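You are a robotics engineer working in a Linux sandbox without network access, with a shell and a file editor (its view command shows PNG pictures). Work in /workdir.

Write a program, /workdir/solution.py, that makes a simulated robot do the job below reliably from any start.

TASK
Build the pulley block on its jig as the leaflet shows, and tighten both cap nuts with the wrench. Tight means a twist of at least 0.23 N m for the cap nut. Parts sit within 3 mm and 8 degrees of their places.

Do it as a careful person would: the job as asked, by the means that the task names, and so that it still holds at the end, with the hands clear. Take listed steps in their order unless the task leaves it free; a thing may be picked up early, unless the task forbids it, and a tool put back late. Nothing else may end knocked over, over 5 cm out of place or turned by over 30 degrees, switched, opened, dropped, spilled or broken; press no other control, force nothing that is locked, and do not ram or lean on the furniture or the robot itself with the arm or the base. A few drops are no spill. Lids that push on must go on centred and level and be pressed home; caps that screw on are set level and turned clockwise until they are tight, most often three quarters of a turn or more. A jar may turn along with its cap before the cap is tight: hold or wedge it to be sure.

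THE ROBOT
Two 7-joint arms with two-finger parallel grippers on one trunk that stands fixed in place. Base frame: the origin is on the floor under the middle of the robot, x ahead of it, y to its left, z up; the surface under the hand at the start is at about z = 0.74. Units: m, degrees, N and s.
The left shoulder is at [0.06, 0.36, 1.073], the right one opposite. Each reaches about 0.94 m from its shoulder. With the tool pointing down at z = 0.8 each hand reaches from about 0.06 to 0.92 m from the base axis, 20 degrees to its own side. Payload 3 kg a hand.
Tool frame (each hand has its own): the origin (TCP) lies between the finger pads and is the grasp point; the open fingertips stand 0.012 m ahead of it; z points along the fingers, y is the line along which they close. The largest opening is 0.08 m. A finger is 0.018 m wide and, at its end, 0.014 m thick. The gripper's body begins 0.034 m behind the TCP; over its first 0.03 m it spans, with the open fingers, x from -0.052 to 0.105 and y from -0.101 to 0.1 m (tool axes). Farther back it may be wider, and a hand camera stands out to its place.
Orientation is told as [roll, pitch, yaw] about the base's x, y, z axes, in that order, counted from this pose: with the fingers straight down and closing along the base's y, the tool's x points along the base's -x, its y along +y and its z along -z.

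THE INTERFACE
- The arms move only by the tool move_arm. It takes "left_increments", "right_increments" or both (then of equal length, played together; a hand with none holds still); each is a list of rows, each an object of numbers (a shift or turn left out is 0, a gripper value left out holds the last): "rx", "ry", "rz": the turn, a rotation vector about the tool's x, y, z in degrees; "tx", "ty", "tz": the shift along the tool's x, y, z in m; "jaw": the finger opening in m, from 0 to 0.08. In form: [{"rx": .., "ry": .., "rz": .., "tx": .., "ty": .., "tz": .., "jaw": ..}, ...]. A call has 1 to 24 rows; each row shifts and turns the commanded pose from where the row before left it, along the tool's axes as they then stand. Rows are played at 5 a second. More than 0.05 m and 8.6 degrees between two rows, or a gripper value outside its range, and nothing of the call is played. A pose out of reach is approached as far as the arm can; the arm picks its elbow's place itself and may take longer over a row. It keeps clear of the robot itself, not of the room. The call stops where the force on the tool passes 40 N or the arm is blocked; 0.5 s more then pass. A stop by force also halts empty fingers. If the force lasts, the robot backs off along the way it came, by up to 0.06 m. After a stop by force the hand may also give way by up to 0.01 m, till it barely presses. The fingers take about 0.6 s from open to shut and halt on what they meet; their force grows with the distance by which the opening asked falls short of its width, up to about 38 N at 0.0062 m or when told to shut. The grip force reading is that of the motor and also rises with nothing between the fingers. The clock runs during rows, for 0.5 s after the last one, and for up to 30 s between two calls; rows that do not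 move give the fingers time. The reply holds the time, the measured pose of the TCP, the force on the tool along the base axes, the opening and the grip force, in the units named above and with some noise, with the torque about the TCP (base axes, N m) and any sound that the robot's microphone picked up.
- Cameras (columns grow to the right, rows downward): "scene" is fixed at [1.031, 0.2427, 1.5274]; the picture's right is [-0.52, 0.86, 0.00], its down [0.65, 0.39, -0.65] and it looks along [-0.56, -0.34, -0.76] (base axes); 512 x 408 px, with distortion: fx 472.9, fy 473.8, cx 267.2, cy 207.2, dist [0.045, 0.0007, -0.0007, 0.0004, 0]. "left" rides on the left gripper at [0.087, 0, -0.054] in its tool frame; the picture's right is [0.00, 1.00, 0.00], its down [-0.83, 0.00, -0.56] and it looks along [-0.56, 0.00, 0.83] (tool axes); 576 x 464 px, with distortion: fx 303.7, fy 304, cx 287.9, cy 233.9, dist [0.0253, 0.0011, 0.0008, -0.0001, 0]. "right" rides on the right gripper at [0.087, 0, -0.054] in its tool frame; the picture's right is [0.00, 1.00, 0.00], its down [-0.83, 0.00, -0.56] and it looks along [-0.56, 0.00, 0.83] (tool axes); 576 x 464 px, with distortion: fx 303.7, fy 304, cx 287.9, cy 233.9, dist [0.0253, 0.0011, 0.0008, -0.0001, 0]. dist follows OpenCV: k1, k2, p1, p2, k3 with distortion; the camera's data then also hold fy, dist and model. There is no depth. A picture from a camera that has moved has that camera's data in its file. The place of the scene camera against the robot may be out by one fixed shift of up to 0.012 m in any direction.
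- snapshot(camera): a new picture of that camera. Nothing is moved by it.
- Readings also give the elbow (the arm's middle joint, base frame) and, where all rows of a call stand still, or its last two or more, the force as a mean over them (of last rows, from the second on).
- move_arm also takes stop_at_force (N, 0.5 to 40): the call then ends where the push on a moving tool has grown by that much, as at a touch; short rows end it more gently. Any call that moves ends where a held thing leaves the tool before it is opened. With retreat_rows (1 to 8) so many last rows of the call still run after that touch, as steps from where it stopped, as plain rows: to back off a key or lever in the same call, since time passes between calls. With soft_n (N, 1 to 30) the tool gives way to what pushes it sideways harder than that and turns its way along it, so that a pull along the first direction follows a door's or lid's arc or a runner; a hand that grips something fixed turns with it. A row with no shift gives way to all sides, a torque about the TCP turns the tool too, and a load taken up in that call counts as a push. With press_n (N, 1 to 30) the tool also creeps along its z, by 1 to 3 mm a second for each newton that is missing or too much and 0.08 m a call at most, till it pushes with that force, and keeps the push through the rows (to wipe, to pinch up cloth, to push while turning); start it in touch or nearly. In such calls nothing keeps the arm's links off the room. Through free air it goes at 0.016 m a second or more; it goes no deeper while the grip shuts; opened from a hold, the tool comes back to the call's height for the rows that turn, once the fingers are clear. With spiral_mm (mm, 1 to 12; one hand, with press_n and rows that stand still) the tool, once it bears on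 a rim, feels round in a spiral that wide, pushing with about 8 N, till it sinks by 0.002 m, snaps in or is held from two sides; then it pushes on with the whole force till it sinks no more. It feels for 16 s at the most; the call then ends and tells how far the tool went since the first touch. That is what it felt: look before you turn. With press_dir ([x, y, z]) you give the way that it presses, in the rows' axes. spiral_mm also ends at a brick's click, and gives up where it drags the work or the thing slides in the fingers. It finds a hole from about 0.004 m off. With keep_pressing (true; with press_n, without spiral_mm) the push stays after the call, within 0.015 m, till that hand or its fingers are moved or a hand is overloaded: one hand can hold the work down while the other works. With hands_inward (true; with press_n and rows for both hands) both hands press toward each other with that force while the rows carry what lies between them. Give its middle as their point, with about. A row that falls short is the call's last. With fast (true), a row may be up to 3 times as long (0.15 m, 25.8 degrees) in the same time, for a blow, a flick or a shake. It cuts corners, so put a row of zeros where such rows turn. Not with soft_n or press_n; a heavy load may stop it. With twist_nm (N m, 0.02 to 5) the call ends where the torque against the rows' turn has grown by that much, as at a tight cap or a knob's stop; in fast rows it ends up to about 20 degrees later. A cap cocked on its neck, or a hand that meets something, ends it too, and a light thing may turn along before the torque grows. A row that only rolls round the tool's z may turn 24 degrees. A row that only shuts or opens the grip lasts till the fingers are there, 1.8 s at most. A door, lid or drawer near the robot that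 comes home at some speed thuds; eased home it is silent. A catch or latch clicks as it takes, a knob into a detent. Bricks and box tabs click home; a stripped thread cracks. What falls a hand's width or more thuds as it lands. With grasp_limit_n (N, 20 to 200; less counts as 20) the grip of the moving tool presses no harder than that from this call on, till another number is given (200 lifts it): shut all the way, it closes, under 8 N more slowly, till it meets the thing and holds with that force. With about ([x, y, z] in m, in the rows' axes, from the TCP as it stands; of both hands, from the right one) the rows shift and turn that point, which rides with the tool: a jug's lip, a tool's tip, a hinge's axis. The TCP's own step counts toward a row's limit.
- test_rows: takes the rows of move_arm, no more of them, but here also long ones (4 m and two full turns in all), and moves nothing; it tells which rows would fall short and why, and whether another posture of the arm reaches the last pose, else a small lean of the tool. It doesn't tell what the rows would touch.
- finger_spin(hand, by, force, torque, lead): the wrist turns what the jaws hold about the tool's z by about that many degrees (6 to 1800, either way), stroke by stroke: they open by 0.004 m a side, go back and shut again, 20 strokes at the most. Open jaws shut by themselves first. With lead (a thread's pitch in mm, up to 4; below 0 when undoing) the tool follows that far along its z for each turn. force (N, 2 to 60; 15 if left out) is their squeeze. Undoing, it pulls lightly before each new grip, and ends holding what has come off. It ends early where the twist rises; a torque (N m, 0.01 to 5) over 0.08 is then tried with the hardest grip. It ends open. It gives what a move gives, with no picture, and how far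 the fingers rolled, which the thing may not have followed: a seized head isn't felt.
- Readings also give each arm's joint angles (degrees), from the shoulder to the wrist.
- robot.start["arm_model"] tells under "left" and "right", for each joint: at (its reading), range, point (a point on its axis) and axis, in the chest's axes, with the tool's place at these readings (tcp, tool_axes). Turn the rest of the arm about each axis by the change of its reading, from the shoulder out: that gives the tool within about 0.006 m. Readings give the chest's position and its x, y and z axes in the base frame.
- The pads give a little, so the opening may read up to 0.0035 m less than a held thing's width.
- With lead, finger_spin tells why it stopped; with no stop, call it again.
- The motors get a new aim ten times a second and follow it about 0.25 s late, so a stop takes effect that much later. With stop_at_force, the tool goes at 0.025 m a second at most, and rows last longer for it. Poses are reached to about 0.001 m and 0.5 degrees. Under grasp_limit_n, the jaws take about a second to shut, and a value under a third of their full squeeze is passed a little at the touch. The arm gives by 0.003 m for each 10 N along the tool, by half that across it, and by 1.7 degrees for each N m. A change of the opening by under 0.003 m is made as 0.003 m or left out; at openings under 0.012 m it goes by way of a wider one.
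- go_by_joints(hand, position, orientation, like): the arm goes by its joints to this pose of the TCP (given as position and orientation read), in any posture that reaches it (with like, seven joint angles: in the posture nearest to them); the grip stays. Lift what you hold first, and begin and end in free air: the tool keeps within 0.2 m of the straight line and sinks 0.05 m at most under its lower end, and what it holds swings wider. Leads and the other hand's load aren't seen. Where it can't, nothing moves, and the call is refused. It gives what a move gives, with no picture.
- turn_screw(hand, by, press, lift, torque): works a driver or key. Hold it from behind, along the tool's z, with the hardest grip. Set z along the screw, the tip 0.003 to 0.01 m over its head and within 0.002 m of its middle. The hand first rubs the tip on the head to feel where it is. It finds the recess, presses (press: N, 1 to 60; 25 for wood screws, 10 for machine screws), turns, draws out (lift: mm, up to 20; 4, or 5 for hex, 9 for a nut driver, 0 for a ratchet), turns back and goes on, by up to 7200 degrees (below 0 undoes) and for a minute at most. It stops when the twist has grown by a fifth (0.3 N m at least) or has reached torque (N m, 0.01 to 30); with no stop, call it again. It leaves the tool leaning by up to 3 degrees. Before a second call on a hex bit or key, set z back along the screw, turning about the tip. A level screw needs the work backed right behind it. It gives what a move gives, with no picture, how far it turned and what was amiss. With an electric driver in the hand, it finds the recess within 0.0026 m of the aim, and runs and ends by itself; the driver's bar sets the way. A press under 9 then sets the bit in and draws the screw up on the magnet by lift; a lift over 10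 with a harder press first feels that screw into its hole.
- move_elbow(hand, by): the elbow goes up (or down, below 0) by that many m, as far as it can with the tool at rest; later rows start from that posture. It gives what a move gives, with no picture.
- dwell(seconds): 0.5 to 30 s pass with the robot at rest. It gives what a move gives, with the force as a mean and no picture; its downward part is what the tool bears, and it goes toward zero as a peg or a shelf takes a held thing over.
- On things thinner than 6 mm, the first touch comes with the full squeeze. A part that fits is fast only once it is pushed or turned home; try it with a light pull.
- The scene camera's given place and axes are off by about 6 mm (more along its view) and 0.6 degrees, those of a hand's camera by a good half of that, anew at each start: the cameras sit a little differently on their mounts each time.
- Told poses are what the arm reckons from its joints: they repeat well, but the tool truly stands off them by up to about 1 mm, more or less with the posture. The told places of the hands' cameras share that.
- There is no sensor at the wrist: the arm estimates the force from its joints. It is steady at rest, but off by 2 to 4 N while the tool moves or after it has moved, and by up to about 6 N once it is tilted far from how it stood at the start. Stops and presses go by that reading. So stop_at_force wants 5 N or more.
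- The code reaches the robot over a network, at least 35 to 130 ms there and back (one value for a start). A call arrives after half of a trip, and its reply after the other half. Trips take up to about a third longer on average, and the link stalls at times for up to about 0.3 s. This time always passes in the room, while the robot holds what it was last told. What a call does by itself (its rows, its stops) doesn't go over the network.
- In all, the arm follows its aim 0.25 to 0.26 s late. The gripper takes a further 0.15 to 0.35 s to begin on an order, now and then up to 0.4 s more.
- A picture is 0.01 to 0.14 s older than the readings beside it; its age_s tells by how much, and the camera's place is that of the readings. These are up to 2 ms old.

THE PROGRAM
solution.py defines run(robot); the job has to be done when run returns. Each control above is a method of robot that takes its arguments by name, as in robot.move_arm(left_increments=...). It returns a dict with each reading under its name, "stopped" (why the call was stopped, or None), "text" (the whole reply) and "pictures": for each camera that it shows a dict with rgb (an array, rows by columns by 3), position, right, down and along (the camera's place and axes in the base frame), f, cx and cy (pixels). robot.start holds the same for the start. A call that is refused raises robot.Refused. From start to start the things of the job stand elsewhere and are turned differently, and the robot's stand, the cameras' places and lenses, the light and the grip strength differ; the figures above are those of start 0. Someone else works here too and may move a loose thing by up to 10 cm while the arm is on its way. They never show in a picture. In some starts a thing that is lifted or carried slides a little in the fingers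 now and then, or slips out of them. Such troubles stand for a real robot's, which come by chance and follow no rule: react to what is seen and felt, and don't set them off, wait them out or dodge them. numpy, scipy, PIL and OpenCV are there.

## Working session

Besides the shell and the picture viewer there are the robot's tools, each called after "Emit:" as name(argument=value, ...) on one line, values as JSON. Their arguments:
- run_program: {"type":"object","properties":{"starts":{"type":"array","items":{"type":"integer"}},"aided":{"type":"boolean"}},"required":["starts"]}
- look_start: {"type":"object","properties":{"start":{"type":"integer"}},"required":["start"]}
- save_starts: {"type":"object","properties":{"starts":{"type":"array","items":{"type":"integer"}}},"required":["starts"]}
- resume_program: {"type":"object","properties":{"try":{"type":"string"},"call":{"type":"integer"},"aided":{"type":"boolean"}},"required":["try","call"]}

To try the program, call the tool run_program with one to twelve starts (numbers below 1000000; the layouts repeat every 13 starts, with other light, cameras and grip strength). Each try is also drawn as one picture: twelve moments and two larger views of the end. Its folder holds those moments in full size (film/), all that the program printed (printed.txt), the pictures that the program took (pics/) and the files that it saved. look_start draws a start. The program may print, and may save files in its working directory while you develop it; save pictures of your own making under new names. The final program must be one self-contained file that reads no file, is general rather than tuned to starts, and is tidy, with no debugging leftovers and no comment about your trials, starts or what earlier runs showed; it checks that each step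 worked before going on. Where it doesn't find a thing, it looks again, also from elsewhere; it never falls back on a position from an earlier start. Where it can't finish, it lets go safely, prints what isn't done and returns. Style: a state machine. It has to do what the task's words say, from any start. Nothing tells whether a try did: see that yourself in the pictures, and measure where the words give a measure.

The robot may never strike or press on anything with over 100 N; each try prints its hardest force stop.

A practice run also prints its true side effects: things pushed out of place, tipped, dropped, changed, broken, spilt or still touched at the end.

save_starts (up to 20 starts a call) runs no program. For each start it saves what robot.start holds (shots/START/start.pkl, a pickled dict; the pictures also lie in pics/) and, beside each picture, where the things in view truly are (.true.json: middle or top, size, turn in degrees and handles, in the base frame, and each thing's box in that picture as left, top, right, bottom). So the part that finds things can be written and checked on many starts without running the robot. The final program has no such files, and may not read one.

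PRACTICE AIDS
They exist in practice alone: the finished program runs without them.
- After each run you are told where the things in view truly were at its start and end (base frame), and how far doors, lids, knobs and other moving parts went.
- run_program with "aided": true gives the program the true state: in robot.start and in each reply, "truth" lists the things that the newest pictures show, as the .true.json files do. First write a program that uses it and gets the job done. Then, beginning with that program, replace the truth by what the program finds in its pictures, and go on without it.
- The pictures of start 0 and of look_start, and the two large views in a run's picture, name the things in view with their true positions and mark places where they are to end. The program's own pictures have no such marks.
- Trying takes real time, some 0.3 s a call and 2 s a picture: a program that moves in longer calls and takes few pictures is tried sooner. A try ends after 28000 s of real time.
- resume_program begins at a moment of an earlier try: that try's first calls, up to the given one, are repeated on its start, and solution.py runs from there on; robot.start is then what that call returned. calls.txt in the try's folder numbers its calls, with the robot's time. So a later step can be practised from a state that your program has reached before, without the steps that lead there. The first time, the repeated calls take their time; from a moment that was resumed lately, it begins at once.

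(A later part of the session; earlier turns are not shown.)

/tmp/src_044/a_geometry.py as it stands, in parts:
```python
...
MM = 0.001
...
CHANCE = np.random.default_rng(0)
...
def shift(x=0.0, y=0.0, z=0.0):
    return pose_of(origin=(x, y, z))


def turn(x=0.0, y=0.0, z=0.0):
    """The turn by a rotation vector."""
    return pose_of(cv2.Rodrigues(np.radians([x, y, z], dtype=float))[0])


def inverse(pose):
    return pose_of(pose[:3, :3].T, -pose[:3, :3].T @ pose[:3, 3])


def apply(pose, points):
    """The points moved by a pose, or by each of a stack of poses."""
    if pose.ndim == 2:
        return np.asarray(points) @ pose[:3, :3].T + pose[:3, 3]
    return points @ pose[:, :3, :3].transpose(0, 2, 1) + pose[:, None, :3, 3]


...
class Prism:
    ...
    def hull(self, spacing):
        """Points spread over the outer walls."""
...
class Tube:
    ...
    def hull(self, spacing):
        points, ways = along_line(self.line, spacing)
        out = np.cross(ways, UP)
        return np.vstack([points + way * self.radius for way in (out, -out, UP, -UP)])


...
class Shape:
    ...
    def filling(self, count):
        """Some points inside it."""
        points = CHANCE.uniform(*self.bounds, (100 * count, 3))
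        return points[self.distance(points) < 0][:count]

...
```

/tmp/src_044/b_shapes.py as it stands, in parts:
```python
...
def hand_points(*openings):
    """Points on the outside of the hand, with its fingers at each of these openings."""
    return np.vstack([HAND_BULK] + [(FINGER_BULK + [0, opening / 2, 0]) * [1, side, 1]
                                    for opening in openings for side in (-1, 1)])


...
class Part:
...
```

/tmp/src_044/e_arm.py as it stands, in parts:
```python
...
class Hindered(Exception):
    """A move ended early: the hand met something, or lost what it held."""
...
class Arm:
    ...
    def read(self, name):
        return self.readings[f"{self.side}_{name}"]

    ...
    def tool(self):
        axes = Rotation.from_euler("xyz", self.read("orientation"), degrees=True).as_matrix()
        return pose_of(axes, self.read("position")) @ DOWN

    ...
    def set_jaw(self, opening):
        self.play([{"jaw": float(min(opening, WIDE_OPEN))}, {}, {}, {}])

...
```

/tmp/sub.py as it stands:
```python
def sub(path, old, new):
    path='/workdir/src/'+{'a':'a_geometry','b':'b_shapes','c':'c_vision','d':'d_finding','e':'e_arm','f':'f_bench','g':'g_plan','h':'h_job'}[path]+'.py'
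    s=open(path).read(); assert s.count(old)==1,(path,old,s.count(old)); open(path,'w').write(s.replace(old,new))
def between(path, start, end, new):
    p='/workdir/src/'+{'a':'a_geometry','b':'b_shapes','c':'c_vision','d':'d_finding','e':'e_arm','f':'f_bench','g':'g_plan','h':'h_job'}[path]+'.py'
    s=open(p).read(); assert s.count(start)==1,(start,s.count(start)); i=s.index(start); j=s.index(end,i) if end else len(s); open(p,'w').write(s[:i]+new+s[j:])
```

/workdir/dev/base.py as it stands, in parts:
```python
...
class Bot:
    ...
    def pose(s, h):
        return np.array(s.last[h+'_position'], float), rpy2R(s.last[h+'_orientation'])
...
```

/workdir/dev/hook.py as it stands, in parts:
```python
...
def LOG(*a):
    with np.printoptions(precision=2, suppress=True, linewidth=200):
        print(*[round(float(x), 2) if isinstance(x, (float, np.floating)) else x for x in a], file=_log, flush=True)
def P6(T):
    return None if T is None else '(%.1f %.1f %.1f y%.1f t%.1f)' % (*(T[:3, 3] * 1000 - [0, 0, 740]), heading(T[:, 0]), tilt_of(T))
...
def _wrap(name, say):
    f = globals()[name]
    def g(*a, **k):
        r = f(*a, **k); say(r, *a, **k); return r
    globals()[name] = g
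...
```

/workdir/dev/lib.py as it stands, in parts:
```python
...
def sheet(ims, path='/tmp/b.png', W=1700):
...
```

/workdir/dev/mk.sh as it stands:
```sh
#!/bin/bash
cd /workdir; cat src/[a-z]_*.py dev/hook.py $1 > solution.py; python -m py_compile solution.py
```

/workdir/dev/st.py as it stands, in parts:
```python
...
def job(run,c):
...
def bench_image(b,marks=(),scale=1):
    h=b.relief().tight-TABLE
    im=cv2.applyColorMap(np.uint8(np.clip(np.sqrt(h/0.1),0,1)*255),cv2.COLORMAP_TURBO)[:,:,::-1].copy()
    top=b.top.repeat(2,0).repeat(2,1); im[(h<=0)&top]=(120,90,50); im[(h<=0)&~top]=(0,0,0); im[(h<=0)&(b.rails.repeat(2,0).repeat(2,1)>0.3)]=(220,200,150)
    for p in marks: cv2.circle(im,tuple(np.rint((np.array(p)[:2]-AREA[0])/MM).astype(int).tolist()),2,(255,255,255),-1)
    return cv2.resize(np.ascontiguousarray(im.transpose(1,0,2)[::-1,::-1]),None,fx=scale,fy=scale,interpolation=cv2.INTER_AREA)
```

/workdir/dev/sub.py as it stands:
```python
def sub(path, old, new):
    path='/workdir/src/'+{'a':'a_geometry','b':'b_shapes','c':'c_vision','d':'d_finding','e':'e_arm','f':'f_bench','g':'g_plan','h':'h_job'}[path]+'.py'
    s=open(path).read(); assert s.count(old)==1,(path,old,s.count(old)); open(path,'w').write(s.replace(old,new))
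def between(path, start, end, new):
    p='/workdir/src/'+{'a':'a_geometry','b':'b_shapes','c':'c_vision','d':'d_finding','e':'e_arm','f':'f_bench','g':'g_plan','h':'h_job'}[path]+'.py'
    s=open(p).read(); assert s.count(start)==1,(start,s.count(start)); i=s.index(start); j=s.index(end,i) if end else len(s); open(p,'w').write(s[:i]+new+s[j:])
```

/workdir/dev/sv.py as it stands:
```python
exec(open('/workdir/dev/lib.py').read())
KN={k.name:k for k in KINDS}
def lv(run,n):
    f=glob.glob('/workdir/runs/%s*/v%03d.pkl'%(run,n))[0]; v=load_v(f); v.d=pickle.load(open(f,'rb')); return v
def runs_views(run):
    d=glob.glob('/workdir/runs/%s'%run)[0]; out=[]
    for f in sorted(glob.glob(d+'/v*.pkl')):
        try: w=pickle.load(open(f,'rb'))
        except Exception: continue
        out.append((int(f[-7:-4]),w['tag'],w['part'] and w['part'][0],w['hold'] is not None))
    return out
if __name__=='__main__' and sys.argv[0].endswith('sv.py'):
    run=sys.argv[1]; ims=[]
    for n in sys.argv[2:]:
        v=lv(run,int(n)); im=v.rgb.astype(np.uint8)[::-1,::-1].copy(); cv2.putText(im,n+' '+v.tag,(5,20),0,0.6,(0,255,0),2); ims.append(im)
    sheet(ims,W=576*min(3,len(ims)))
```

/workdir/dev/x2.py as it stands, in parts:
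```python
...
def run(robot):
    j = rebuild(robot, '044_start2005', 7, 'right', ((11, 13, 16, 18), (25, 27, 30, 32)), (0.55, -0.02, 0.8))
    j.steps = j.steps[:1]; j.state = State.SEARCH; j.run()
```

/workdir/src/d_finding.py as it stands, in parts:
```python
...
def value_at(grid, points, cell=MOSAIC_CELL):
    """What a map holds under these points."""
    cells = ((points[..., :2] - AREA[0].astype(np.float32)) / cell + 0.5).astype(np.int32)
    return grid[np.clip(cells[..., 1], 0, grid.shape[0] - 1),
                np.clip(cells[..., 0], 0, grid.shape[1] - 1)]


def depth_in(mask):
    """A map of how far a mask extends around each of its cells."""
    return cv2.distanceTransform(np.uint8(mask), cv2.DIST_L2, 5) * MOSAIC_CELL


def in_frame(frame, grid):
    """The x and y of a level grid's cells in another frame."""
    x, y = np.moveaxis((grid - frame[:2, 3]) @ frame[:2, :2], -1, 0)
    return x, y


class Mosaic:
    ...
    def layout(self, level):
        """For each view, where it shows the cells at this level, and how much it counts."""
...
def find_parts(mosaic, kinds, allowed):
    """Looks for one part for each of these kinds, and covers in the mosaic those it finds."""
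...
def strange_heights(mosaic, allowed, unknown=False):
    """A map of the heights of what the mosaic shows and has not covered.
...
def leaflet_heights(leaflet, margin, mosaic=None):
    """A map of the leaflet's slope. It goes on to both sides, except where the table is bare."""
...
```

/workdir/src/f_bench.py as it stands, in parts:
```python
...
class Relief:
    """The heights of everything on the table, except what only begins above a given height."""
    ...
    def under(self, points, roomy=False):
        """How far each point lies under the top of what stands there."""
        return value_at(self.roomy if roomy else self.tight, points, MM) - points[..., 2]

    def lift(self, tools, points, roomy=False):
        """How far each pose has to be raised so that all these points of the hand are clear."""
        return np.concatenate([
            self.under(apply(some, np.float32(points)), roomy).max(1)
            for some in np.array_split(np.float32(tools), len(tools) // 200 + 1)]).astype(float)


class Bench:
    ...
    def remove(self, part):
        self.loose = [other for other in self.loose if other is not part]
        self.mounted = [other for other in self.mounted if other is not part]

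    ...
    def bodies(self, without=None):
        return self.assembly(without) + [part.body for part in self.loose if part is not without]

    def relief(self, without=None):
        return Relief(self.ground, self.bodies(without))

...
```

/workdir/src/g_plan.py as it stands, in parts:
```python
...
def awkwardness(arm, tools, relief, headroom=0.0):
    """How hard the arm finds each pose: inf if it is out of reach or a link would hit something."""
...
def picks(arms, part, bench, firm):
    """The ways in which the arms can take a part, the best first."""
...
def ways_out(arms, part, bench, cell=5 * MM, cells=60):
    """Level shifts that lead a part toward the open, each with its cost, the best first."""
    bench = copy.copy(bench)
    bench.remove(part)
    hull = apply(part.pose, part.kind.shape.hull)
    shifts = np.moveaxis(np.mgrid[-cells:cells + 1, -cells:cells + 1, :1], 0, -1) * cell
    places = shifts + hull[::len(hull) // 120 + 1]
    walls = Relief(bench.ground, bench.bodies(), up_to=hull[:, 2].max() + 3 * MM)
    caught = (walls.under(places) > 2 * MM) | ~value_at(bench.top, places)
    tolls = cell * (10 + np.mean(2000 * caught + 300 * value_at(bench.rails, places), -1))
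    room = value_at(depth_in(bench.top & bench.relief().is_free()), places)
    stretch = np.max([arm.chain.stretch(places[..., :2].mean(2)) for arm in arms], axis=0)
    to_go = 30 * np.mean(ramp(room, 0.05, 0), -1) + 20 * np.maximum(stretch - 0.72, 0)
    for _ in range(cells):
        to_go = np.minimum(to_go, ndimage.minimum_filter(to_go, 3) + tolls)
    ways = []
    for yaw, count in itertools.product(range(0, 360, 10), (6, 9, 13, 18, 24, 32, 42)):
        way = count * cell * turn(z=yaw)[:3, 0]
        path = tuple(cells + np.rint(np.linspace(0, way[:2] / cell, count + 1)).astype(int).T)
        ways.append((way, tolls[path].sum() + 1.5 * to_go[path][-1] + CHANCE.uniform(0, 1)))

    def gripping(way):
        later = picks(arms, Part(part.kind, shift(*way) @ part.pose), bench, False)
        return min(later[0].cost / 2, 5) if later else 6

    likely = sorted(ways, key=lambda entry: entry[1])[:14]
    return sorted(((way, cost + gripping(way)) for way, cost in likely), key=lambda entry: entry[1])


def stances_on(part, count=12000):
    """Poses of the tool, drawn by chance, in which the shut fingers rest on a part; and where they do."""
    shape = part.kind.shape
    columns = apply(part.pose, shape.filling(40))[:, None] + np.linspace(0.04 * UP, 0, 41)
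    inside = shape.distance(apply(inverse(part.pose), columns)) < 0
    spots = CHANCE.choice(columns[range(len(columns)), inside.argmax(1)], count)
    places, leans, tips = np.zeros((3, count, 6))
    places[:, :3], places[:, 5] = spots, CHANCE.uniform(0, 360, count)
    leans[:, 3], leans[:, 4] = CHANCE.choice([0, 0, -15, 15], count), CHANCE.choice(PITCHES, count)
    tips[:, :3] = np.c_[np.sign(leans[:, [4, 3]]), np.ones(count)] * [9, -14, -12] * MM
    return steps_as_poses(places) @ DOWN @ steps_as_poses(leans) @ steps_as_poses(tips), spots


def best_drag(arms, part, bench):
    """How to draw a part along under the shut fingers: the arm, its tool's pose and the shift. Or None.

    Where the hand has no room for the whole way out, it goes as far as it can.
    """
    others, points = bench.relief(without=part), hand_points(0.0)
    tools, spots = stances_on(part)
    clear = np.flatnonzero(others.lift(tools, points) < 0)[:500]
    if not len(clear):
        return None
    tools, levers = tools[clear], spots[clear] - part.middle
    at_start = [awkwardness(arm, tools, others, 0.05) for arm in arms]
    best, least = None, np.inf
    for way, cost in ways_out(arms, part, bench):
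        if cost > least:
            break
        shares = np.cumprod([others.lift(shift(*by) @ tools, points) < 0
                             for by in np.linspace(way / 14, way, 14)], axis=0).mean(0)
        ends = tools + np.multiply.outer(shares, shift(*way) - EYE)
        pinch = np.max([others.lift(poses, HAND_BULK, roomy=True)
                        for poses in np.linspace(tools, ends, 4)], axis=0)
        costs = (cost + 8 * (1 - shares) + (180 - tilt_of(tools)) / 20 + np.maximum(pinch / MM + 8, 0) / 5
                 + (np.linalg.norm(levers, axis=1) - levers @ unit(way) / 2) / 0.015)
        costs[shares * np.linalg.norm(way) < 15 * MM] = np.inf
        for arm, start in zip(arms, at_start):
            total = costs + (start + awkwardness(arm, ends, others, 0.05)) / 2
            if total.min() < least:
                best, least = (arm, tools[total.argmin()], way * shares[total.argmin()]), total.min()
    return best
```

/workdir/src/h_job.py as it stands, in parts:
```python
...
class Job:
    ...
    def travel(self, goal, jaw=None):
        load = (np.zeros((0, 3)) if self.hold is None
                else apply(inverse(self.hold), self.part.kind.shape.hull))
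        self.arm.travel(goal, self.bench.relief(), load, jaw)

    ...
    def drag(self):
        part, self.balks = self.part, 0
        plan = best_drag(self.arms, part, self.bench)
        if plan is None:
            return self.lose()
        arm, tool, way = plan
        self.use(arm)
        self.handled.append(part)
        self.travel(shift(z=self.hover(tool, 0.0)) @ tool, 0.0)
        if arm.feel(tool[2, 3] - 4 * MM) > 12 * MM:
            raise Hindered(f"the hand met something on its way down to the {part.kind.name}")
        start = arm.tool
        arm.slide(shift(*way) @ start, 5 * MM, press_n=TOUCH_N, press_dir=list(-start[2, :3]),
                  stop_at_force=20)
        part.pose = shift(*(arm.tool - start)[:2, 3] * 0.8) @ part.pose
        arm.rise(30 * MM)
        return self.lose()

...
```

View /workdir/runs/045_start2005/film.png

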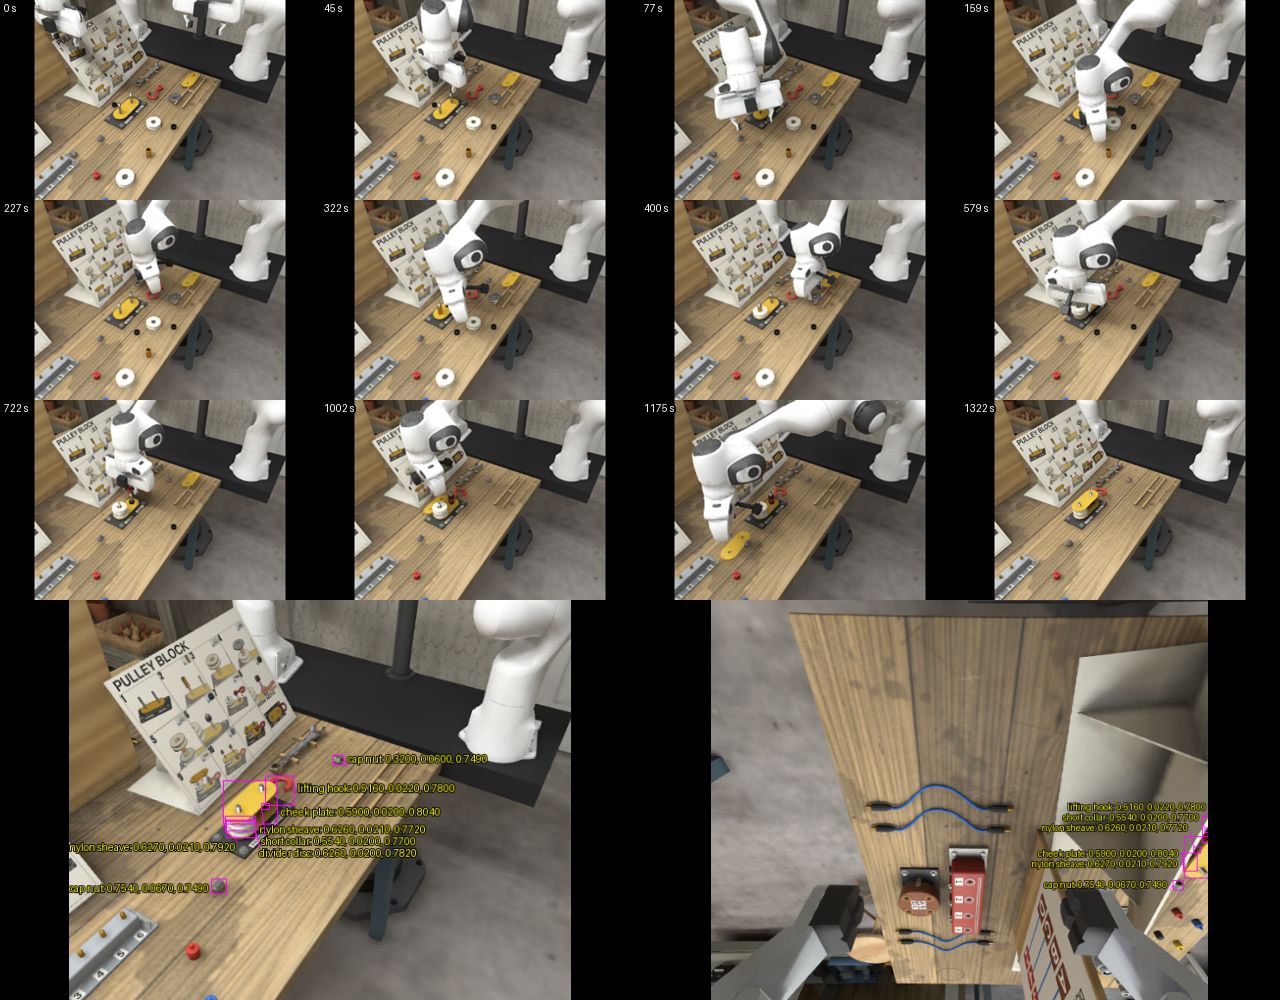

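```bash
cd /workdir && cat > /tmp/e.py <<'EOF'
exec(open('/workdir/dev/sub.py').read())
sub('g','''    hull = apply(part.pose, part.kind.shape.hull)
    shifts = np.moveaxis(np.mgrid[-cells:cells + 1, -cells:cells + 1, :1], 0, -1) * cell
    places = shifts + hull[::len(hull) // 120 + 1]
    walls = Relief(bench.ground, bench.bodies(), up_to=hull[:, 2].max() + 3 * MM)
    caught = (walls.under(places) > 2 * MM) | ~value_at(bench.top, places)
    tolls = cell * (10 + np.mean(2000 * caught + 300 * value_at(bench.rails, places), -1))
''','''    shape = part.kind.shape
    points = apply(part.pose, np.vstack([shape.hull[::len(shape.hull) // 100 + 1], shape.filling(100)]))
    places = points + cell * np.moveaxis(np.mgrid[-cells:cells + 1, -cells:cells + 1, :1], 0, -1)
    walls = Relief(bench.ground, bench.bodies(), up_to=points[:, 2].max() + 3 * MM)
    caught = np.mean((walls.under(places) > 2 * MM) | ~value_at(bench.top, places), -1)
    tolls = cell * (10 + 800 * np.sqrt(caught) + 300 * value_at(bench.rails, places).mean(-1))
''')
sub('h','''shift(*(arm.tool - start)[:2, 3] * 0.8) @ part.pose''','''shift(*(arm.tool - start)[:2, 3]) @ part.pose''')
EOF
python /tmp/e.py; ls runs/045_start2005/*.pkl | grep /c; cat > /tmp/t4.py <<'EOF'
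exec(open('/workdir/dev/st.py').read())
for c in (8,32,61):
    j=job('045_start2005',c); b=j.bench; part=[p for p in b.loose if p.kind is plate][0]
    for _ in range(2):
        r=best_drag(j.arms,part,b); print(c,part.middle,r and (r[0].side,np.round(r[2]*1e3)))
print(value_at(b.ground,np.array([.753,.027])))
sheet([bench_image(b,[part.middle])],W=1400)
EOF
export OMP_NUM_THREADS=1; ( (python /tmp/t4.py; timeout 450 python dev/dry3.py -1 -2 4 13 14 16 17 18 20 21 23 24 25 32 33 36 37 40 54 55) > /tmp/d0.txt 2>&1 & timeout 570 python dev/dry3.py 46 47 56 61 62 64 66 67 71 75 76 78 79 80 82 84 89 90 93 94 95 98 > /tmp/d1.txt 2>&1; wait); cat /tmp/d0.txt /tmp/d1.txt | cut -c1-260
```

```text
runs/045_start2005/c0008.pkl
runs/045_start2005/c0032.pkl
runs/045_start2005/c0061.pkl
runs/045_start2005/c0090.pkl
runs/045_start2005/c0125.pkl
8 [ 0.58   -0.0351  0.7532] ('left', array([ 89., -16.,   0.]))
8 [ 0.58   -0.0351  0.7532] ('left', array([ 64., -11.,   0.]))
32 [ 0.5799 -0.0425  0.7456] ('left', array([118., -21.,   0.]))
32 [ 0.5799 -0.0425  0.7456] ('left', array([44., -8.,  0.]))
61 [ 0.7158 -0.0671  0.7422] ('left', array([ 55., 150.,   0.]))
61 [ 0.7158 -0.0671  0.7422] ('left', array([ 80., 139.,   0.]))
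0.024
ok  -1 L3 7 cheek plate at [119.  80.] t0 DRAG(28,-10 9s) DRAG(77,-91 9s) c1.2 DONE 19s
ok  -2 L3 7 cheek plate at [70. 74.] t0 DRAG(29,5 5s) DRAG(29,0 7s) DRAG(122,-102 4s) c1.4 DONE 18s
ok  4 L9 10 wrench at [-199.   91.] t0 DRAG(25,14 12s) DRAG(209,0 11s) DRAG(49,-41 4s) c7.0 DONE 30s
ok  13 L11 7 cheek plate at [-145.   70.] t0 DRAG(-22,-61 7s) c0.6 DONE 8s
ok  14 L1 7 cheek plate at [-33.  85.] t0 DRAG(-119,0 6s) c2.1 DONE 7s
ok  16 L7 2 disc at [-114.  123.] t0 DRAG(-22,-61 7s) c2.1 DONE 8s
ok  17 L9 7 cheek plate at [16. 89.] t0 DRAG(64,0 8s) DRAG(48,-17 4s) DRAG(102,-122 7s) c0.3 DONE 20s
ok  18 L11 5 hook at [-110.   10.] t0 DRAG(-21,-118 9s) c1.9 DONE 10s
ok  20 L11 8 cap nut at [118. 112.] t90 DRAG(11,-64 14s) c3.0 DONE 17s
ok  21 L3 7 cheek plate at [-126.  142.] t0 DRAG(15,-25 7s) c0.4 DONE 8s
ok  23 L0 7 cheek plate at [-139.   57.] t0 DRAG(-29,0 7s) c3.1 DONE 8s
ok  24 L4 9 cap nut at [-93. 101.] t0 DRAG(-8,-13 19s) c10.2 DONE 23s
ok  25 L6 6 collar at [-37.  84.] t90 DRAG(-103,-59 4s) c1.0 DONE 5s
ok  32 L11 6 collar at [-7. 81.] t90 DRAG(88,-15 8s) c5.8 DONE 8s
ok  33 L11 5 hook at [-77.  72.] t180 DRAG(-49,-41 8s) c2.3 DONE 9s
ok  36 L4 6 collar at [-26.  91.] t90 DRAG(-27,4 6s) DRAG(-13,-11 6s) DRAG(-14,0 11s) DRAG(-19,-16 9s) DRAG(-45,-77 10s) c7.0 DONE 46s
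ok  37 L2 7 cheek plate at [76. 94.] t0 DRAG(112,-40 4s) c0.6 DONE 5s
ok  40 L7 7 cheek plate at [-115.  102.] t0 DRAG(-10,-28 7s) c1.8 DONE 7s
ok  54 L4 6 collar at [-48.  50.] t90 DRAG(-29,0 9s) DRAG(-89,0 9s) c6.2 DONE 19s
ok  55 L12 7 cheek plate at [91. 92.] t0 DRAG(-29,-5 7s) DRAG(29,-5 7s) DRAG(-29,0 8s) DRAG(-119,0 7s) DRAG(-64,0 9s) DRAG(-28,-34 4s) c0.4 DONE 45s
ok  46 L6 7 cheek plate at [-157.   61.] t0 DRAG(-15,-88 6s) c0.4 DONE 7s
ok  47 L1 7 cheek plate at [-172.  124.] t0 DRAG(0,-159 9s) c1.8 DONE 10s
ok  56 L4 7 cheek plate at [-192.   64.] t0 DRAG(27,-157 9s) c0.7 DONE 10s
ok  61 L5 9 cap nut at [-90. 160.] t0 DRAG(-17,-21 18s) c4.6 DONE 22s
ok  62 L5 2 disc at [-118.  134.] t0 DRAG(-22,-38 8s) c1.5 DONE 9s
ok  64 L6 10 wrench at [99. 95.] t0 DRAG(159,0 4s) DRAG(68,-57 5s) c3.1 DONE 11s
ok  66 L12 10 wrench at [144.  96.] t0 DRAG(112,-41 7s) c9.6 DONE 8s
ok  67 L10 5 hook at [232. 109.] t180 c5.1 DONE 1s
ok  71 L12 8 cap nut at [ -6. 126.] t90 DRAG(28,-34 13s) c2.5 DONE 16s
ok  75 L8 6 collar at [103.  97.] t90 DRAG(32,-56 5s) c6.9 DONE 5s
ok  76 L7 7 cheek plate at [-127.   60.] t0 DRAG(-22,-61 9s) c3.3 DONE 10s
ok  78 L9 5 hook at [-35.  77.] t180 DRAG(-89,0 4s) c5.4 DONE 5s
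ok  79 L1 7 cheek plate at [ 62. 104.] t0 DRAG(80,-29 3s) DRAG(19,-22 7s) c0.5 DONE 11s
ok  80 L11 7 cheek plate at [-197.  143.] t0 DRAG(35,-206 4s) c0.9 DONE 5s
ok  82 L9 10 wrench at [175.  55.] t0 DRAG(119,0 6s) c8.3 DONE 8s
ok  84 L8 7 cheek plate at [-184.  119.] t0 DRAG(41,-112 7s) c2.6 DONE 7s
ok  89 L11 2 disc at [ 9. 76.] t0 DRAG(29,5 4s) DRAG(44,0 5s) DRAG(49,-41 5s) c1.0 DONE 16s
ok  90 L8 9 cap nut at [-12.  80.] t90 DRAG(19,-22 11s) c6.1 DONE 14s
ok  93 L12 10 wrench at [175.  25.] t0 DRAG(150,-54 8s) c2.4 DONE 9s
ok  94 L0 8 cap nut at [-10. 108.] t0 DRAG(28,-34 12s) c2.6 DONE 15s
ok  95 L5 2 disc at [  2. 100.] t0 DRAG(119,0 6s) c0.3 DONE 7s
ok  98 L4 10 wrench at [126. 100.] t0 DRAG(159,0 5s) DRAG(30,-84 10s) c2.3 DONE 16s
```

```bash
cd /workdir && cat > /tmp/e.py <<'EOF'
exec(open('/workdir/dev/sub.py').read())
between('g','''    ways = []
    for yaw, count in itertools.product(range(0, 360, 10)''','def stances_on(','''    headings = np.array([turn(z=yaw)[:3, 0] for yaw in range(0, 360, 10)])
    ways = []
    for length in (6, 9, 13, 18, 24, 32, 42):
        paths = tuple(cells + np.rint(np.linspace(0, length * headings[:, :2], length + 1)).astype(int).T)
        costs, rests = tolls[paths].sum(1) + CHANCE.uniform(0, 1, len(headings)), to_go[paths][:, -1]
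        for k in np.argsort(costs + 1.2 * rests)[:2]:
            way = length * cell * headings[k]
            later = picks(arms, Part(part.kind, shift(*way) @ part.pose), bench, False)
            ways.append((way, costs[k] + (0.3 * rests[k] + later[0].cost / 2 if later else 1.5 * rests[k] + 6)))
    return sorted(ways, key=lambda entry: entry[1])


''')
sub('g','cost + 8 * (1 - shares)','cost + 20 * (1 - shares)')
EOF
python /tmp/e.py
export OMP_NUM_THREADS=1; ( (python /tmp/t4.py; timeout 450 python dev/dry3.py -1 -2 4 13 14 16 17 18 20 21 23 24 25 32 33 36 37 40 54 55) > /tmp/d0.txt 2>&1 & timeout 570 python dev/dry3.py 46 47 56 61 62 64 66 67 71 75 76 78 79 80 82 84 89 90 93 94 95 98 > /tmp/d1.txt 2>&1; wait); cat /tmp/d0.txt /tmp/d1.txt | cut -c1-260
```

```text
8 [ 0.58   -0.0351  0.7532] ('left', array([ 89., -16.,   0.]))
8 [ 0.58   -0.0351  0.7532] ('left', array([44., -8.,  0.]))
32 [ 0.5799 -0.0425  0.7456] ('left', array([ 89., -16.,   0.]))
32 [ 0.5799 -0.0425  0.7456] ('left', array([ 89., -16.,   0.]))
61 [ 0.7158 -0.0671  0.7422] ('left', array([31., 85.,  0.]))
61 [ 0.7158 -0.0671  0.7422] ('left', array([45., 78.,  0.]))
0.024
ok  -1 L3 7 cheek plate at [119.  80.] t0 DRAG(182,-104 4s) c1.9 DONE 4s
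ok  -2 L3 7 cheek plate at [70. 74.] t0 DRAG(29,5 4s) DRAG(29,5 5s) DRAG(77,-91 4s) c1.1 DONE 14s
ok  4 L9 10 wrench at [-199.   91.] t0 DRAG(29,-5 10s) DRAG(28,-10 10s) DRAG(209,0 10s) c9.3 DONE 32s
ok  13 L11 7 cheek plate at [-145.   70.] t0 DRAG(-22,-61 6s) c0.6 DONE 7s
ok  14 L1 7 cheek plate at [-33.  85.] t0 DRAG(-119,0 4s) c2.0 DONE 4s
ok  16 L7 2 disc at [-114.  123.] t0 DRAG(-22,-61 7s) c2.1 DONE 8s
ok  17 L9 7 cheek plate at [16. 89.] t0 DRAG(157,-27 6s) c1.1 DONE 7s
ok  18 L11 5 hook at [-110.   10.] t0 DRAG(-22,-38 9s) c3.1 DONE 10s
ok  20 L11 8 cap nut at [118. 112.] t90 DRAG(10,-28 14s) c8.4 DONE 17s
ok  21 L3 7 cheek plate at [-126.  142.] t0 DRAG(-22,-61 6s) c2.0 DONE 6s
ok  23 L0 7 cheek plate at [-139.   57.] t0 DRAG(0,-89 5s) c2.1 DONE 6s
ok  24 L4 9 cap nut at [-93. 101.] t0 DRAG(-17,-30 20s) c5.9 DONE 24s
ok  25 L6 6 collar at [-37.  84.] t90 DRAG(-84,-30 4s) c3.5 DONE 5s
ok  32 L11 6 collar at [-7. 81.] t90 DRAG(64,11 6s) c6.8 DONE 7s
ok  33 L11 5 hook at [-77.  72.] t180 DRAG(-41,-49 7s) c1.9 DONE 8s
ok  36 L4 6 collar at [-26.  91.] t90 DRAG(89,0 6s) c6.7 DONE 7s
ok  37 L2 7 cheek plate at [76. 94.] t0 DRAG(84,-30 6s) c1.1 DONE 6s
ok  40 L7 7 cheek plate at [-115.  102.] t0 DRAG(-10,-28 7s) c1.8 DONE 8s
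ok  54 L4 6 collar at [-48.  50.] t90 DRAG(159,0 7s) c2.4 DONE 8s
ok  55 L12 7 cheek plate at [91. 92.] t0 DRAG(-29,-5 9s) DRAG(-89,0 6s) DRAG(-157,-27 8s) c5.9 DONE 24s
ok  46 L6 7 cheek plate at [-157.   61.] t0 DRAG(-11,-64 7s) c0.1 DONE 7s
ok  47 L1 7 cheek plate at [-172.  124.] t0 DRAG(14,-25 8s) c2.1 DONE 9s
ok  56 L4 7 cheek plate at [-192.   64.] t0 DRAG(30,-84 6s) c0.1 DONE 7s
ok  61 L5 9 cap nut at [-90. 160.] t0 DRAG(-11,-20 14s) c5.3 DONE 17s
ok  62 L5 2 disc at [-118.  134.] t0 DRAG(-15,-42 6s) c1.4 DONE 7s
ok  64 L6 10 wrench at [99. 95.] t0 DRAG(159,0 4s) DRAG(68,-57 6s) c3.1 DONE 11s
ok  66 L12 10 wrench at [144.  96.] t0 DRAG(150,-54 5s) c4.5 DONE 6s
ok  67 L10 5 hook at [232. 109.] t180 c5.1 DONE 1s
ok  71 L12 8 cap nut at [ -6. 126.] t90 DRAG(10,-28 12s) c2.5 DONE 15s
ok  75 L8 6 collar at [103.  97.] t90 DRAG(10,-28 5s) c1.1 DONE 6s
ok  76 L7 7 cheek plate at [-127.   60.] t0 DRAG(-14,-26 6s) c3.8 DONE 7s
ok  78 L9 5 hook at [-35.  77.] t180 DRAG(-119,0 5s) c6.1 DONE 5s
ok  79 L1 7 cheek plate at [ 62. 104.] t0 DRAG(80,-29 9s) DRAG(10,-28 7s) c1.4 DONE 17s
ok  80 L11 7 cheek plate at [-197.  143.] t0 DRAG(35,-206 4s) c0.9 DONE 5s
ok  82 L9 10 wrench at [175.  55.] t0 DRAG(44,-7 7s) c6.1 DONE 8s
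ok  84 L8 7 cheek plate at [-184.  119.] t0 DRAG(30,-84 7s) c3.8 DONE 7s
ok  89 L11 2 disc at [ 9. 76.] t0 DRAG(44,7 4s) DRAG(88,-15 3s) c3.6 DONE 9s
ok  90 L8 9 cap nut at [-12.  80.] t90 DRAG(84,-30 11s) c3.0 DONE 14s
ok  93 L12 10 wrench at [175.  25.] t0 DRAG(84,-30 8s) c1.9 DONE 9s
ok  94 L0 8 cap nut at [-10. 108.] t0 DRAG(33,-12 14s) DRAG(61,-22 15s) c1.9 DONE 33s
ok  95 L5 2 disc at [  2. 100.] t0 DRAG(64,-11 6s) c0.2 DONE 6s
ok  98 L4 10 wrench at [126. 100.] t0 DRAG(159,0 6s) DRAG(32,-56 9s) c3.8 DONE 16s
```

```bash
cd /workdir && cat > /tmp/t5.py <<'EOF'
exec(open('/workdir/dev/st.py').read())
j=job('045_start2005',61); b=j.bench; part=[p for p in b.loose if p.kind is plate][0]
bb=copy.copy(b); bb.remove(part)
for w,c in ways_out(j.arms,part,b):
    p=picks(j.arms,Part(plate,shift(*w)@part.pose),bb,False); print(np.round(w*1e3),round(c,1),p and round(p[0].cost,1))
for dx in range(-20,140,20):
    print(dx,[ (lambda p: round(float(p[0].cost),1) if p else '-')(picks(j.arms,Part(plate,shift(dx*MM,dy*MM)@part.pose),bb,False)) for dy in range(0,70,10)])
sheet([bench_image(b,[part.middle])[200:900,300:1000]],W=1000)
EOF
python /tmp/t5.py
```

```text
[45. 78.  0.] 26.0 1.7
[ 60. 104.   0.] 28.8 0.3
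[77. 92.  0.] 29.2 1.3
[ 80. 139.   0.] 32.5 0.9
[ 55. 150.   0.] 35.2 1.5
[ 72. 197.   0.] 35.5 0.3
[105. 182.   0.] 38.6 1.0
[23. 39.  0.] 43.2 []
[29. 34.  0.] 43.4 []
[42. 50.  0.] 43.5 []
[10. 28.  0.] 43.6 []
[33. 56.  0.] 44.4 []
[15. 26.  0.] 44.7 []
[58. 69.  0.] 44.8 []
-20 ['-', '-', '-', '-', '-', '-', '-']
0 ['-', '-', '-', '-', '-', '-', '-']
20 ['-', '-', '-', '-', '-', '-', '-']
40 ['-', '-', '-', '-', '-', '-', '-']
60 ['-', '-', '-', '-', '-', '-', '-']
80 ['-', '-', '-', '-', '-', '-', '-']
100 ['-', '-', '-', '-', '-', '-', '-']
120 ['-', '-', '-', '-', '-', '-', '-']
```

View /tmp/b.png

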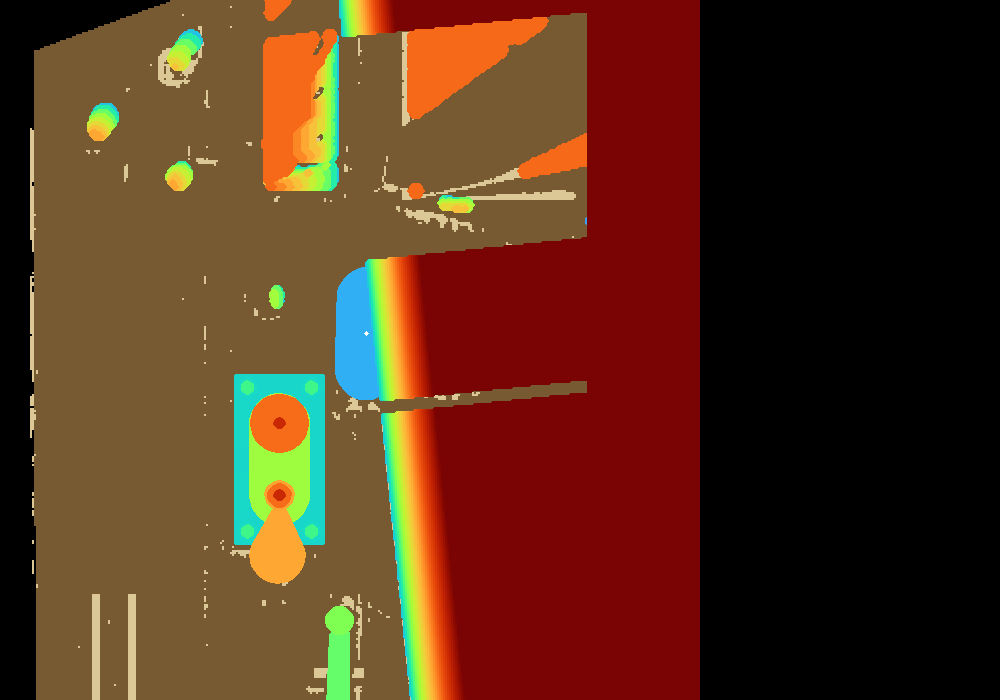

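```bash
cd /workdir && cat > /tmp/e.py <<'EOF'
exec(open('/workdir/dev/sub.py').read())
between('f','''        in_front = in_frame(self.leaflet, mosaic.GRID)[1] < 0''','''        self.ground = np.max([slope''','''        in_front = in_frame(self.leaflet, mosaic.GRID)[1] < 0
        was_bare = depth_in(self.fixed == 0) > 6 * MM
        self.loose += find_parts(mosaic, kinds, self.top & (in_front | was_bare) & allowed)
        slope, fringe = (leaflet_heights(self.leaflet, margin * MM, mosaic) * ~was_bare for margin in (2, 6))
        unseen = sum(weight for _, weight in mosaic.layout(0.0)) == 0
        strange = strange_heights(mosaic, self.top & (fringe == 0), unseen & ~was_bare & (slope == 0)
                                  & (in_frame(self.jig, mosaic.GRID)[1] > 0.1))
''')
EOF
python /tmp/e.py; sed -n '/def update(self/,/def update_around/p' src/f_bench.py; sed -i 's/j.steps = j.steps\[:1\]; j.state = State.SEARCH/j.steps = j.steps[:3]; j.state = State.SEARCH/' dev/x2.py; bash dev/mk.sh "dev/res.py dev/x2.py"
```

```text
    def update(self, views, kinds, allowed):
        """Maps the table anew from these views, looking for one more part of each kind listed."""
        mosaic = Mosaic(views, self.bodies())
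        leaflet = find_leaflet(mosaic, self.jig)
        self.leaflet = self.leaflet if leaflet is None else leaflet
        self.top = find_table(mosaic, self.jig)
        in_front = in_frame(self.leaflet, mosaic.GRID)[1] < 0
        was_bare = depth_in(self.fixed == 0) > 6 * MM
        self.loose += find_parts(mosaic, kinds, self.top & (in_front | was_bare) & allowed)
        slope, fringe = (leaflet_heights(self.leaflet, margin * MM, mosaic) * ~was_bare for margin in (2, 6))
        unseen = sum(weight for _, weight in mosaic.layout(0.0)) == 0
        strange = strange_heights(mosaic, self.top & (fringe == 0), unseen & ~was_bare & (slope == 0)
                                  & (in_frame(self.jig, mosaic.GRID)[1] > 0.1))
        self.ground = np.max([slope, strange, board_heights(self.jig)], axis=0)
        self.fixed = np.minimum(self.fixed, self.ground)
        self.rails = mosaic.map("light wood", RAIL_HEIGHT)
        self.top &= ~unseen
        hiding_rails = Relief(0 * slope, [part.body for part in self.loose if part.kind.rises])
        self.bare = self.top & (cv2.blur(self.rails, (3, 3)) < 0.3) & hiding_rails.is_free()

    def update_around(self, part, views):
```

Emit:
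resume_program(try="044_start2005", call=375)

```text
start 2005: the program ran to its end; ended at 2183 s after 346 calls; force stops 0; side effects: none; picture: runs/046_start2005/film.png
truly, at the start (base frame, m): long axle sleeve middle [0.722, 0.214, 0.758], turned 71.0 degrees; nylon sheave middle [0.592, 0.149, 0.748], turned -110.0 degrees; short collar middle [0.586, -0.047, 0.746], turned -149.0 degrees; nylon sheave middle [0.831, 0.2, 0.748], turned 38.0 degrees; short collar middle [0.566, 0.223, 0.746], turned -124.0 degrees; divider disc middle [0.416, 0.146, 0.748], turned 180.0 degrees; cheek plate middle [0.263, 0.148, 0.749], turned -179.0 degrees; lifting hook middle [0.429, 0.053, 0.747], turned 0.0 degrees; cap nut middle [0.753, 0.027, 0.748], turned 13.0 degrees; cap nut middle [0.848, -0.003, 0.748], turned 90.0 degrees; leaflet middle [0.429, -0.204, 0.873], turned -174.0 degrees; ignition lead boot middle [0.515, -0.413, 0.747], turned 180.0 degrees; wrench middle [0.335, -0.04, 0.755], turned -180.0 degrees
truly, at the end (base frame, m): nylon sheave middle [0.626, 0.019, 0.772], turned 69.0 degrees; short collar middle [0.554, 0.02, 0.77], turned 125.0 degrees; nylon sheave middle [0.626, 0.019, 0.792], turned -145.0 degrees; divider disc middle [0.626, 0.019, 0.782], turned 66.0 degrees; cheek plate middle [0.59, 0.02, 0.803], turned 0.0 degrees; lifting hook middle [0.515, 0.022, 0.782], turned -179.0 degrees; cap nut middle [0.626, 0.02, 0.815], turned 55.0 degrees; cap nut middle [0.554, 0.02, 0.815], turned 98.0 degrees
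the cheek plate on both studs: stopped in row 18 (left hand): the held thing left the tool; the commanded pose is now the measured one
the cheek plate on both studs: stopped in row 23 (left hand): the held thing left the tool; the commanded pose is now the measured one
The pulley block is built and both nuts are tight.
```

```bash
cd /workdir && cut -c1-200 runs/046_start2005/log.txt | head -70; grep -l DRAG runs/*/log.txt | xargs grep -c DRAG
```

```text
   cal [-0.08  1.05 -1.72 -0.04 -0.21 -0.14] (590.1 20.0 0.0 y-180.0 t0.0) 0.82
   cal [-1.45 -2.92  0.38 -0.66 -0.03 -0.44] (590.0 19.9 0.0 y-180.0 t0.0) 0.79
SEARCH  call 0 t0 v8
   fallen v11 ('(579.9 -34.1 11.1 y-180.0 t24.6)', '')
INSPECT cheek plate call 8 t901 v12
   seen v14 [('(579.5 -33.6 10.8 y-0.0 t21.2)', '')]
   fallen v14 ('(579.7 -34.1 11.9 y0.0 t25.1)', '')
   plan None 
DRAG cheek plate call 15 t927 v15
   feel short 0.08 (583.6 -24.3 25.3 y91.6 t172.5) [-1.1 -1.9  0.3]
SEARCH  call 24 t964 v15
   fallen v18 ('(595.0 -53.6 2.6 y-0.5 t7.5)', '')
INSPECT cheek plate call 32 t982 v19
   seen v21 [('(595.0 -53.4 4.0 y-0.5 t7.9)', '')]
   fallen v21 ('(595.0 -53.4 3.3 y-0.5 t7.9)', '')
   plan None 
DRAG cheek plate call 39 t1011 v22
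      ! 41 move_arm ['stop_at_force'] stopped in row 9 (left hand): touch
   feel short 4.84 (587.7 -31.5 24.1 y91.9 t164.8) [-1.5 -1.   0.7]
      ! 42 move_arm ['press_n'] stopped in row 9 (left hand): touch
SEARCH  call 43 t1033 v22
   fallen v25 ('(595.4 -54.8 -1.1 y-179.4 t0.3)', '')
INSPECT cheek plate call 51 t1051 v26
   seen v28 [('(595.4 -54.9 0.2 y0.6 t0.2)', '')]
   fallen v28 ('(595.4 -54.9 -0.9 y0.6 t0.2)', '')
   plan None 
DRAG cheek plate call 58 t1076 v29
      ! 60 move_arm ['stop_at_force'] stopped in row 8 (left hand): touch
   feel short 4.83 (576.7 -41.3 18.2 y82.7 t165.3) [-1.5 -0.8  1.7]
SURVEY  call 62 t1100 v29
   loose [('late', 668, -55), ('ench', 335, -40), (' nut', 320, 60), (' nut', 753, 27)]
   cpu 25.92 MB 503
INSPECT cheek plate call 78 t1130 v37
   seen v39 [('(667.2 -55.2 0.2 y-0.1 t0.1)', '')]
   plan ('left', '(689.9 -55.3 13.1 y179.9 t172.5)', np.float64(4.4), False) 
PICK cheek plate call 84 t1168 v40
   refine v40 [ 0.44  0.4  -0.11] [-0.13  0.14 -0.01] sh 0.91 
   feel short 0.93 (690.6 -55.5 13.5 y180.0 t172.4) [-1.5 -0.5  1.4]
   hand v41 [-0.01  0.22  0.11] mid [-0.43  0.24  0.77] sh 0.86 w 57.4 
STAGE cheek plate call 94 t1187 v42
   hand v42 [ 0.02 -0.   -0.  ] mid [-0.01  0.01  0.05] sh 0.87 w 57.4 
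   feel short 0.74 (631.6 179.7 13.5 y-119.7 t172.4) [-0.4 -2.   0.6]
INSPECT cheek plate call 103 t1204 v43
   seen v45 [('(620.0 159.5 0.1 y60.2 t0.1)', '')]
   plan ('left', '(620.0 159.5 12.6 y60.2 t180.0)', np.float64(0.1), np.True_) 
PICK cheek plate call 109 t1216 v46
   refine v46 [ 0.04 -0.04 -0.04] [-0.24  0.02 -0.02] sh 0.92 
   feel short 0.41 (620.0 159.5 12.5 y59.9 t179.7) [-0.5 -1.1  1.7]
   hand v47 [-0.25  0.07  0.  ] mid [-0.41  0.22  1.  ] sh 0.88 w 57.4 
MOUNT cheek plate call 118 t1231 v48
      ! 119 move_arm [] stopped in row 18 (left hand): the held thing left the tool
   EXC Hindered('stopped in row 18 (left hand): the held thing left the tool; the commanded pose is now the measured one') 
RECOVER cheek plate call 119 t1236 v48
SEARCH  call 121 t1240 v48
   fallen v51 ('(602.2 82.3 3.5 y178.9 t10.0)', '')
INSPECT cheek plate call 129 t1256 v52
   seen v54 [('(602.0 82.0 5.2 y-1.2 t10.1)', '')]
   fallen v54 ('(602.0 82.0 4.1 y-1.1 t10.2)', '')
   plan None 
DRAG cheek plate call 136 t1281 v55
      ! 141 move_arm ['stop_at_force'] stopped in row 11 (right hand): touch
   feel short 4.45 (606.9 84.7 25.1 y-93.2 t158.8) [0.1 0.  3.1]
SURVEY  call 143 t1319 v55
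   loose [('late', 595, 131), ('ench', 334, -40), (' nut', 753, 27), (' nut', 320, 60)]
   cpu 26.13 MB 512
INSPECT cheek plate call 165 t1363 v63
   seen v65 [('(595.1 130.5 0.2 y-2.6 t0.2)', '')]
   plan ('left', '(573.1 131.5 12.7 y177.4 t180.0)', np.float64(2.6), False) 
PICK cheek plate call 171 t1400 v66
   refine v66 [ 0.08  0.38 -0.12] [ 0.11 -0.08  0.02] sh 0.9 
runs/030_start16/log.txt:3
runs/035_start29/log.txt:2
runs/042_start66/log.txt:1
runs/043_start75/log.txt:1
runs/045_start2005/log.txt:3
runs/046_start2005/log.txt:4
```

```bash
cd /workdir && cat > dev/x3.py <<'EOF'


_R = np.random.default_rng(); _dropped = set()
def _dropping(name):
    f = getattr(Job, name)
    def g(self):
        if self.steps[0].text in _dropped or len(self.steps) < 3: return f(self)
        _dropped.add(self.steps[0].text)
        rel = self.bench.relief(); pts = np.vstack([hand_points(self.arm.opening, self.way.grip.opening), apply(inverse(self.hold), self.part.kind.shape.hull)])
        for _ in range(50):
            loc = np.array([_R.normal(0, 0.05), _R.uniform(0.035, 0.1), 0]); pose = self.end.pose.copy()
            pose[:3, 3] += apply(self.bench.jig, loc) - apply(pose, self.part.kind.centre); tool = pose @ self.hold
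            tool[2, 3] += rel.lift(tool[None], pts, roomy=True)[0] + 8 * MM
            if np.isfinite(awkwardness(self.arm, tool[None], rel, 0.05)[0]): break
        LOG('LETGO', self.part.kind.name, loc * 1e3, P6(tool))
        self.travel(tool); self.arm.set_jaw(self.way.grip.opening)
        raise Hindered('let go for practice')
    setattr(Job, name, g)
_dropping('mount'); _dropping('fit')
_wrap('best_drag', lambda r, arms, part, bench: LOG('   drag', P6(part.pose), r and (r[0].side, P6(r[1]), r[2] * 1e3)))
EOF
bash dev/mk.sh "dev/x3.py"
```

```text
(no output)
```

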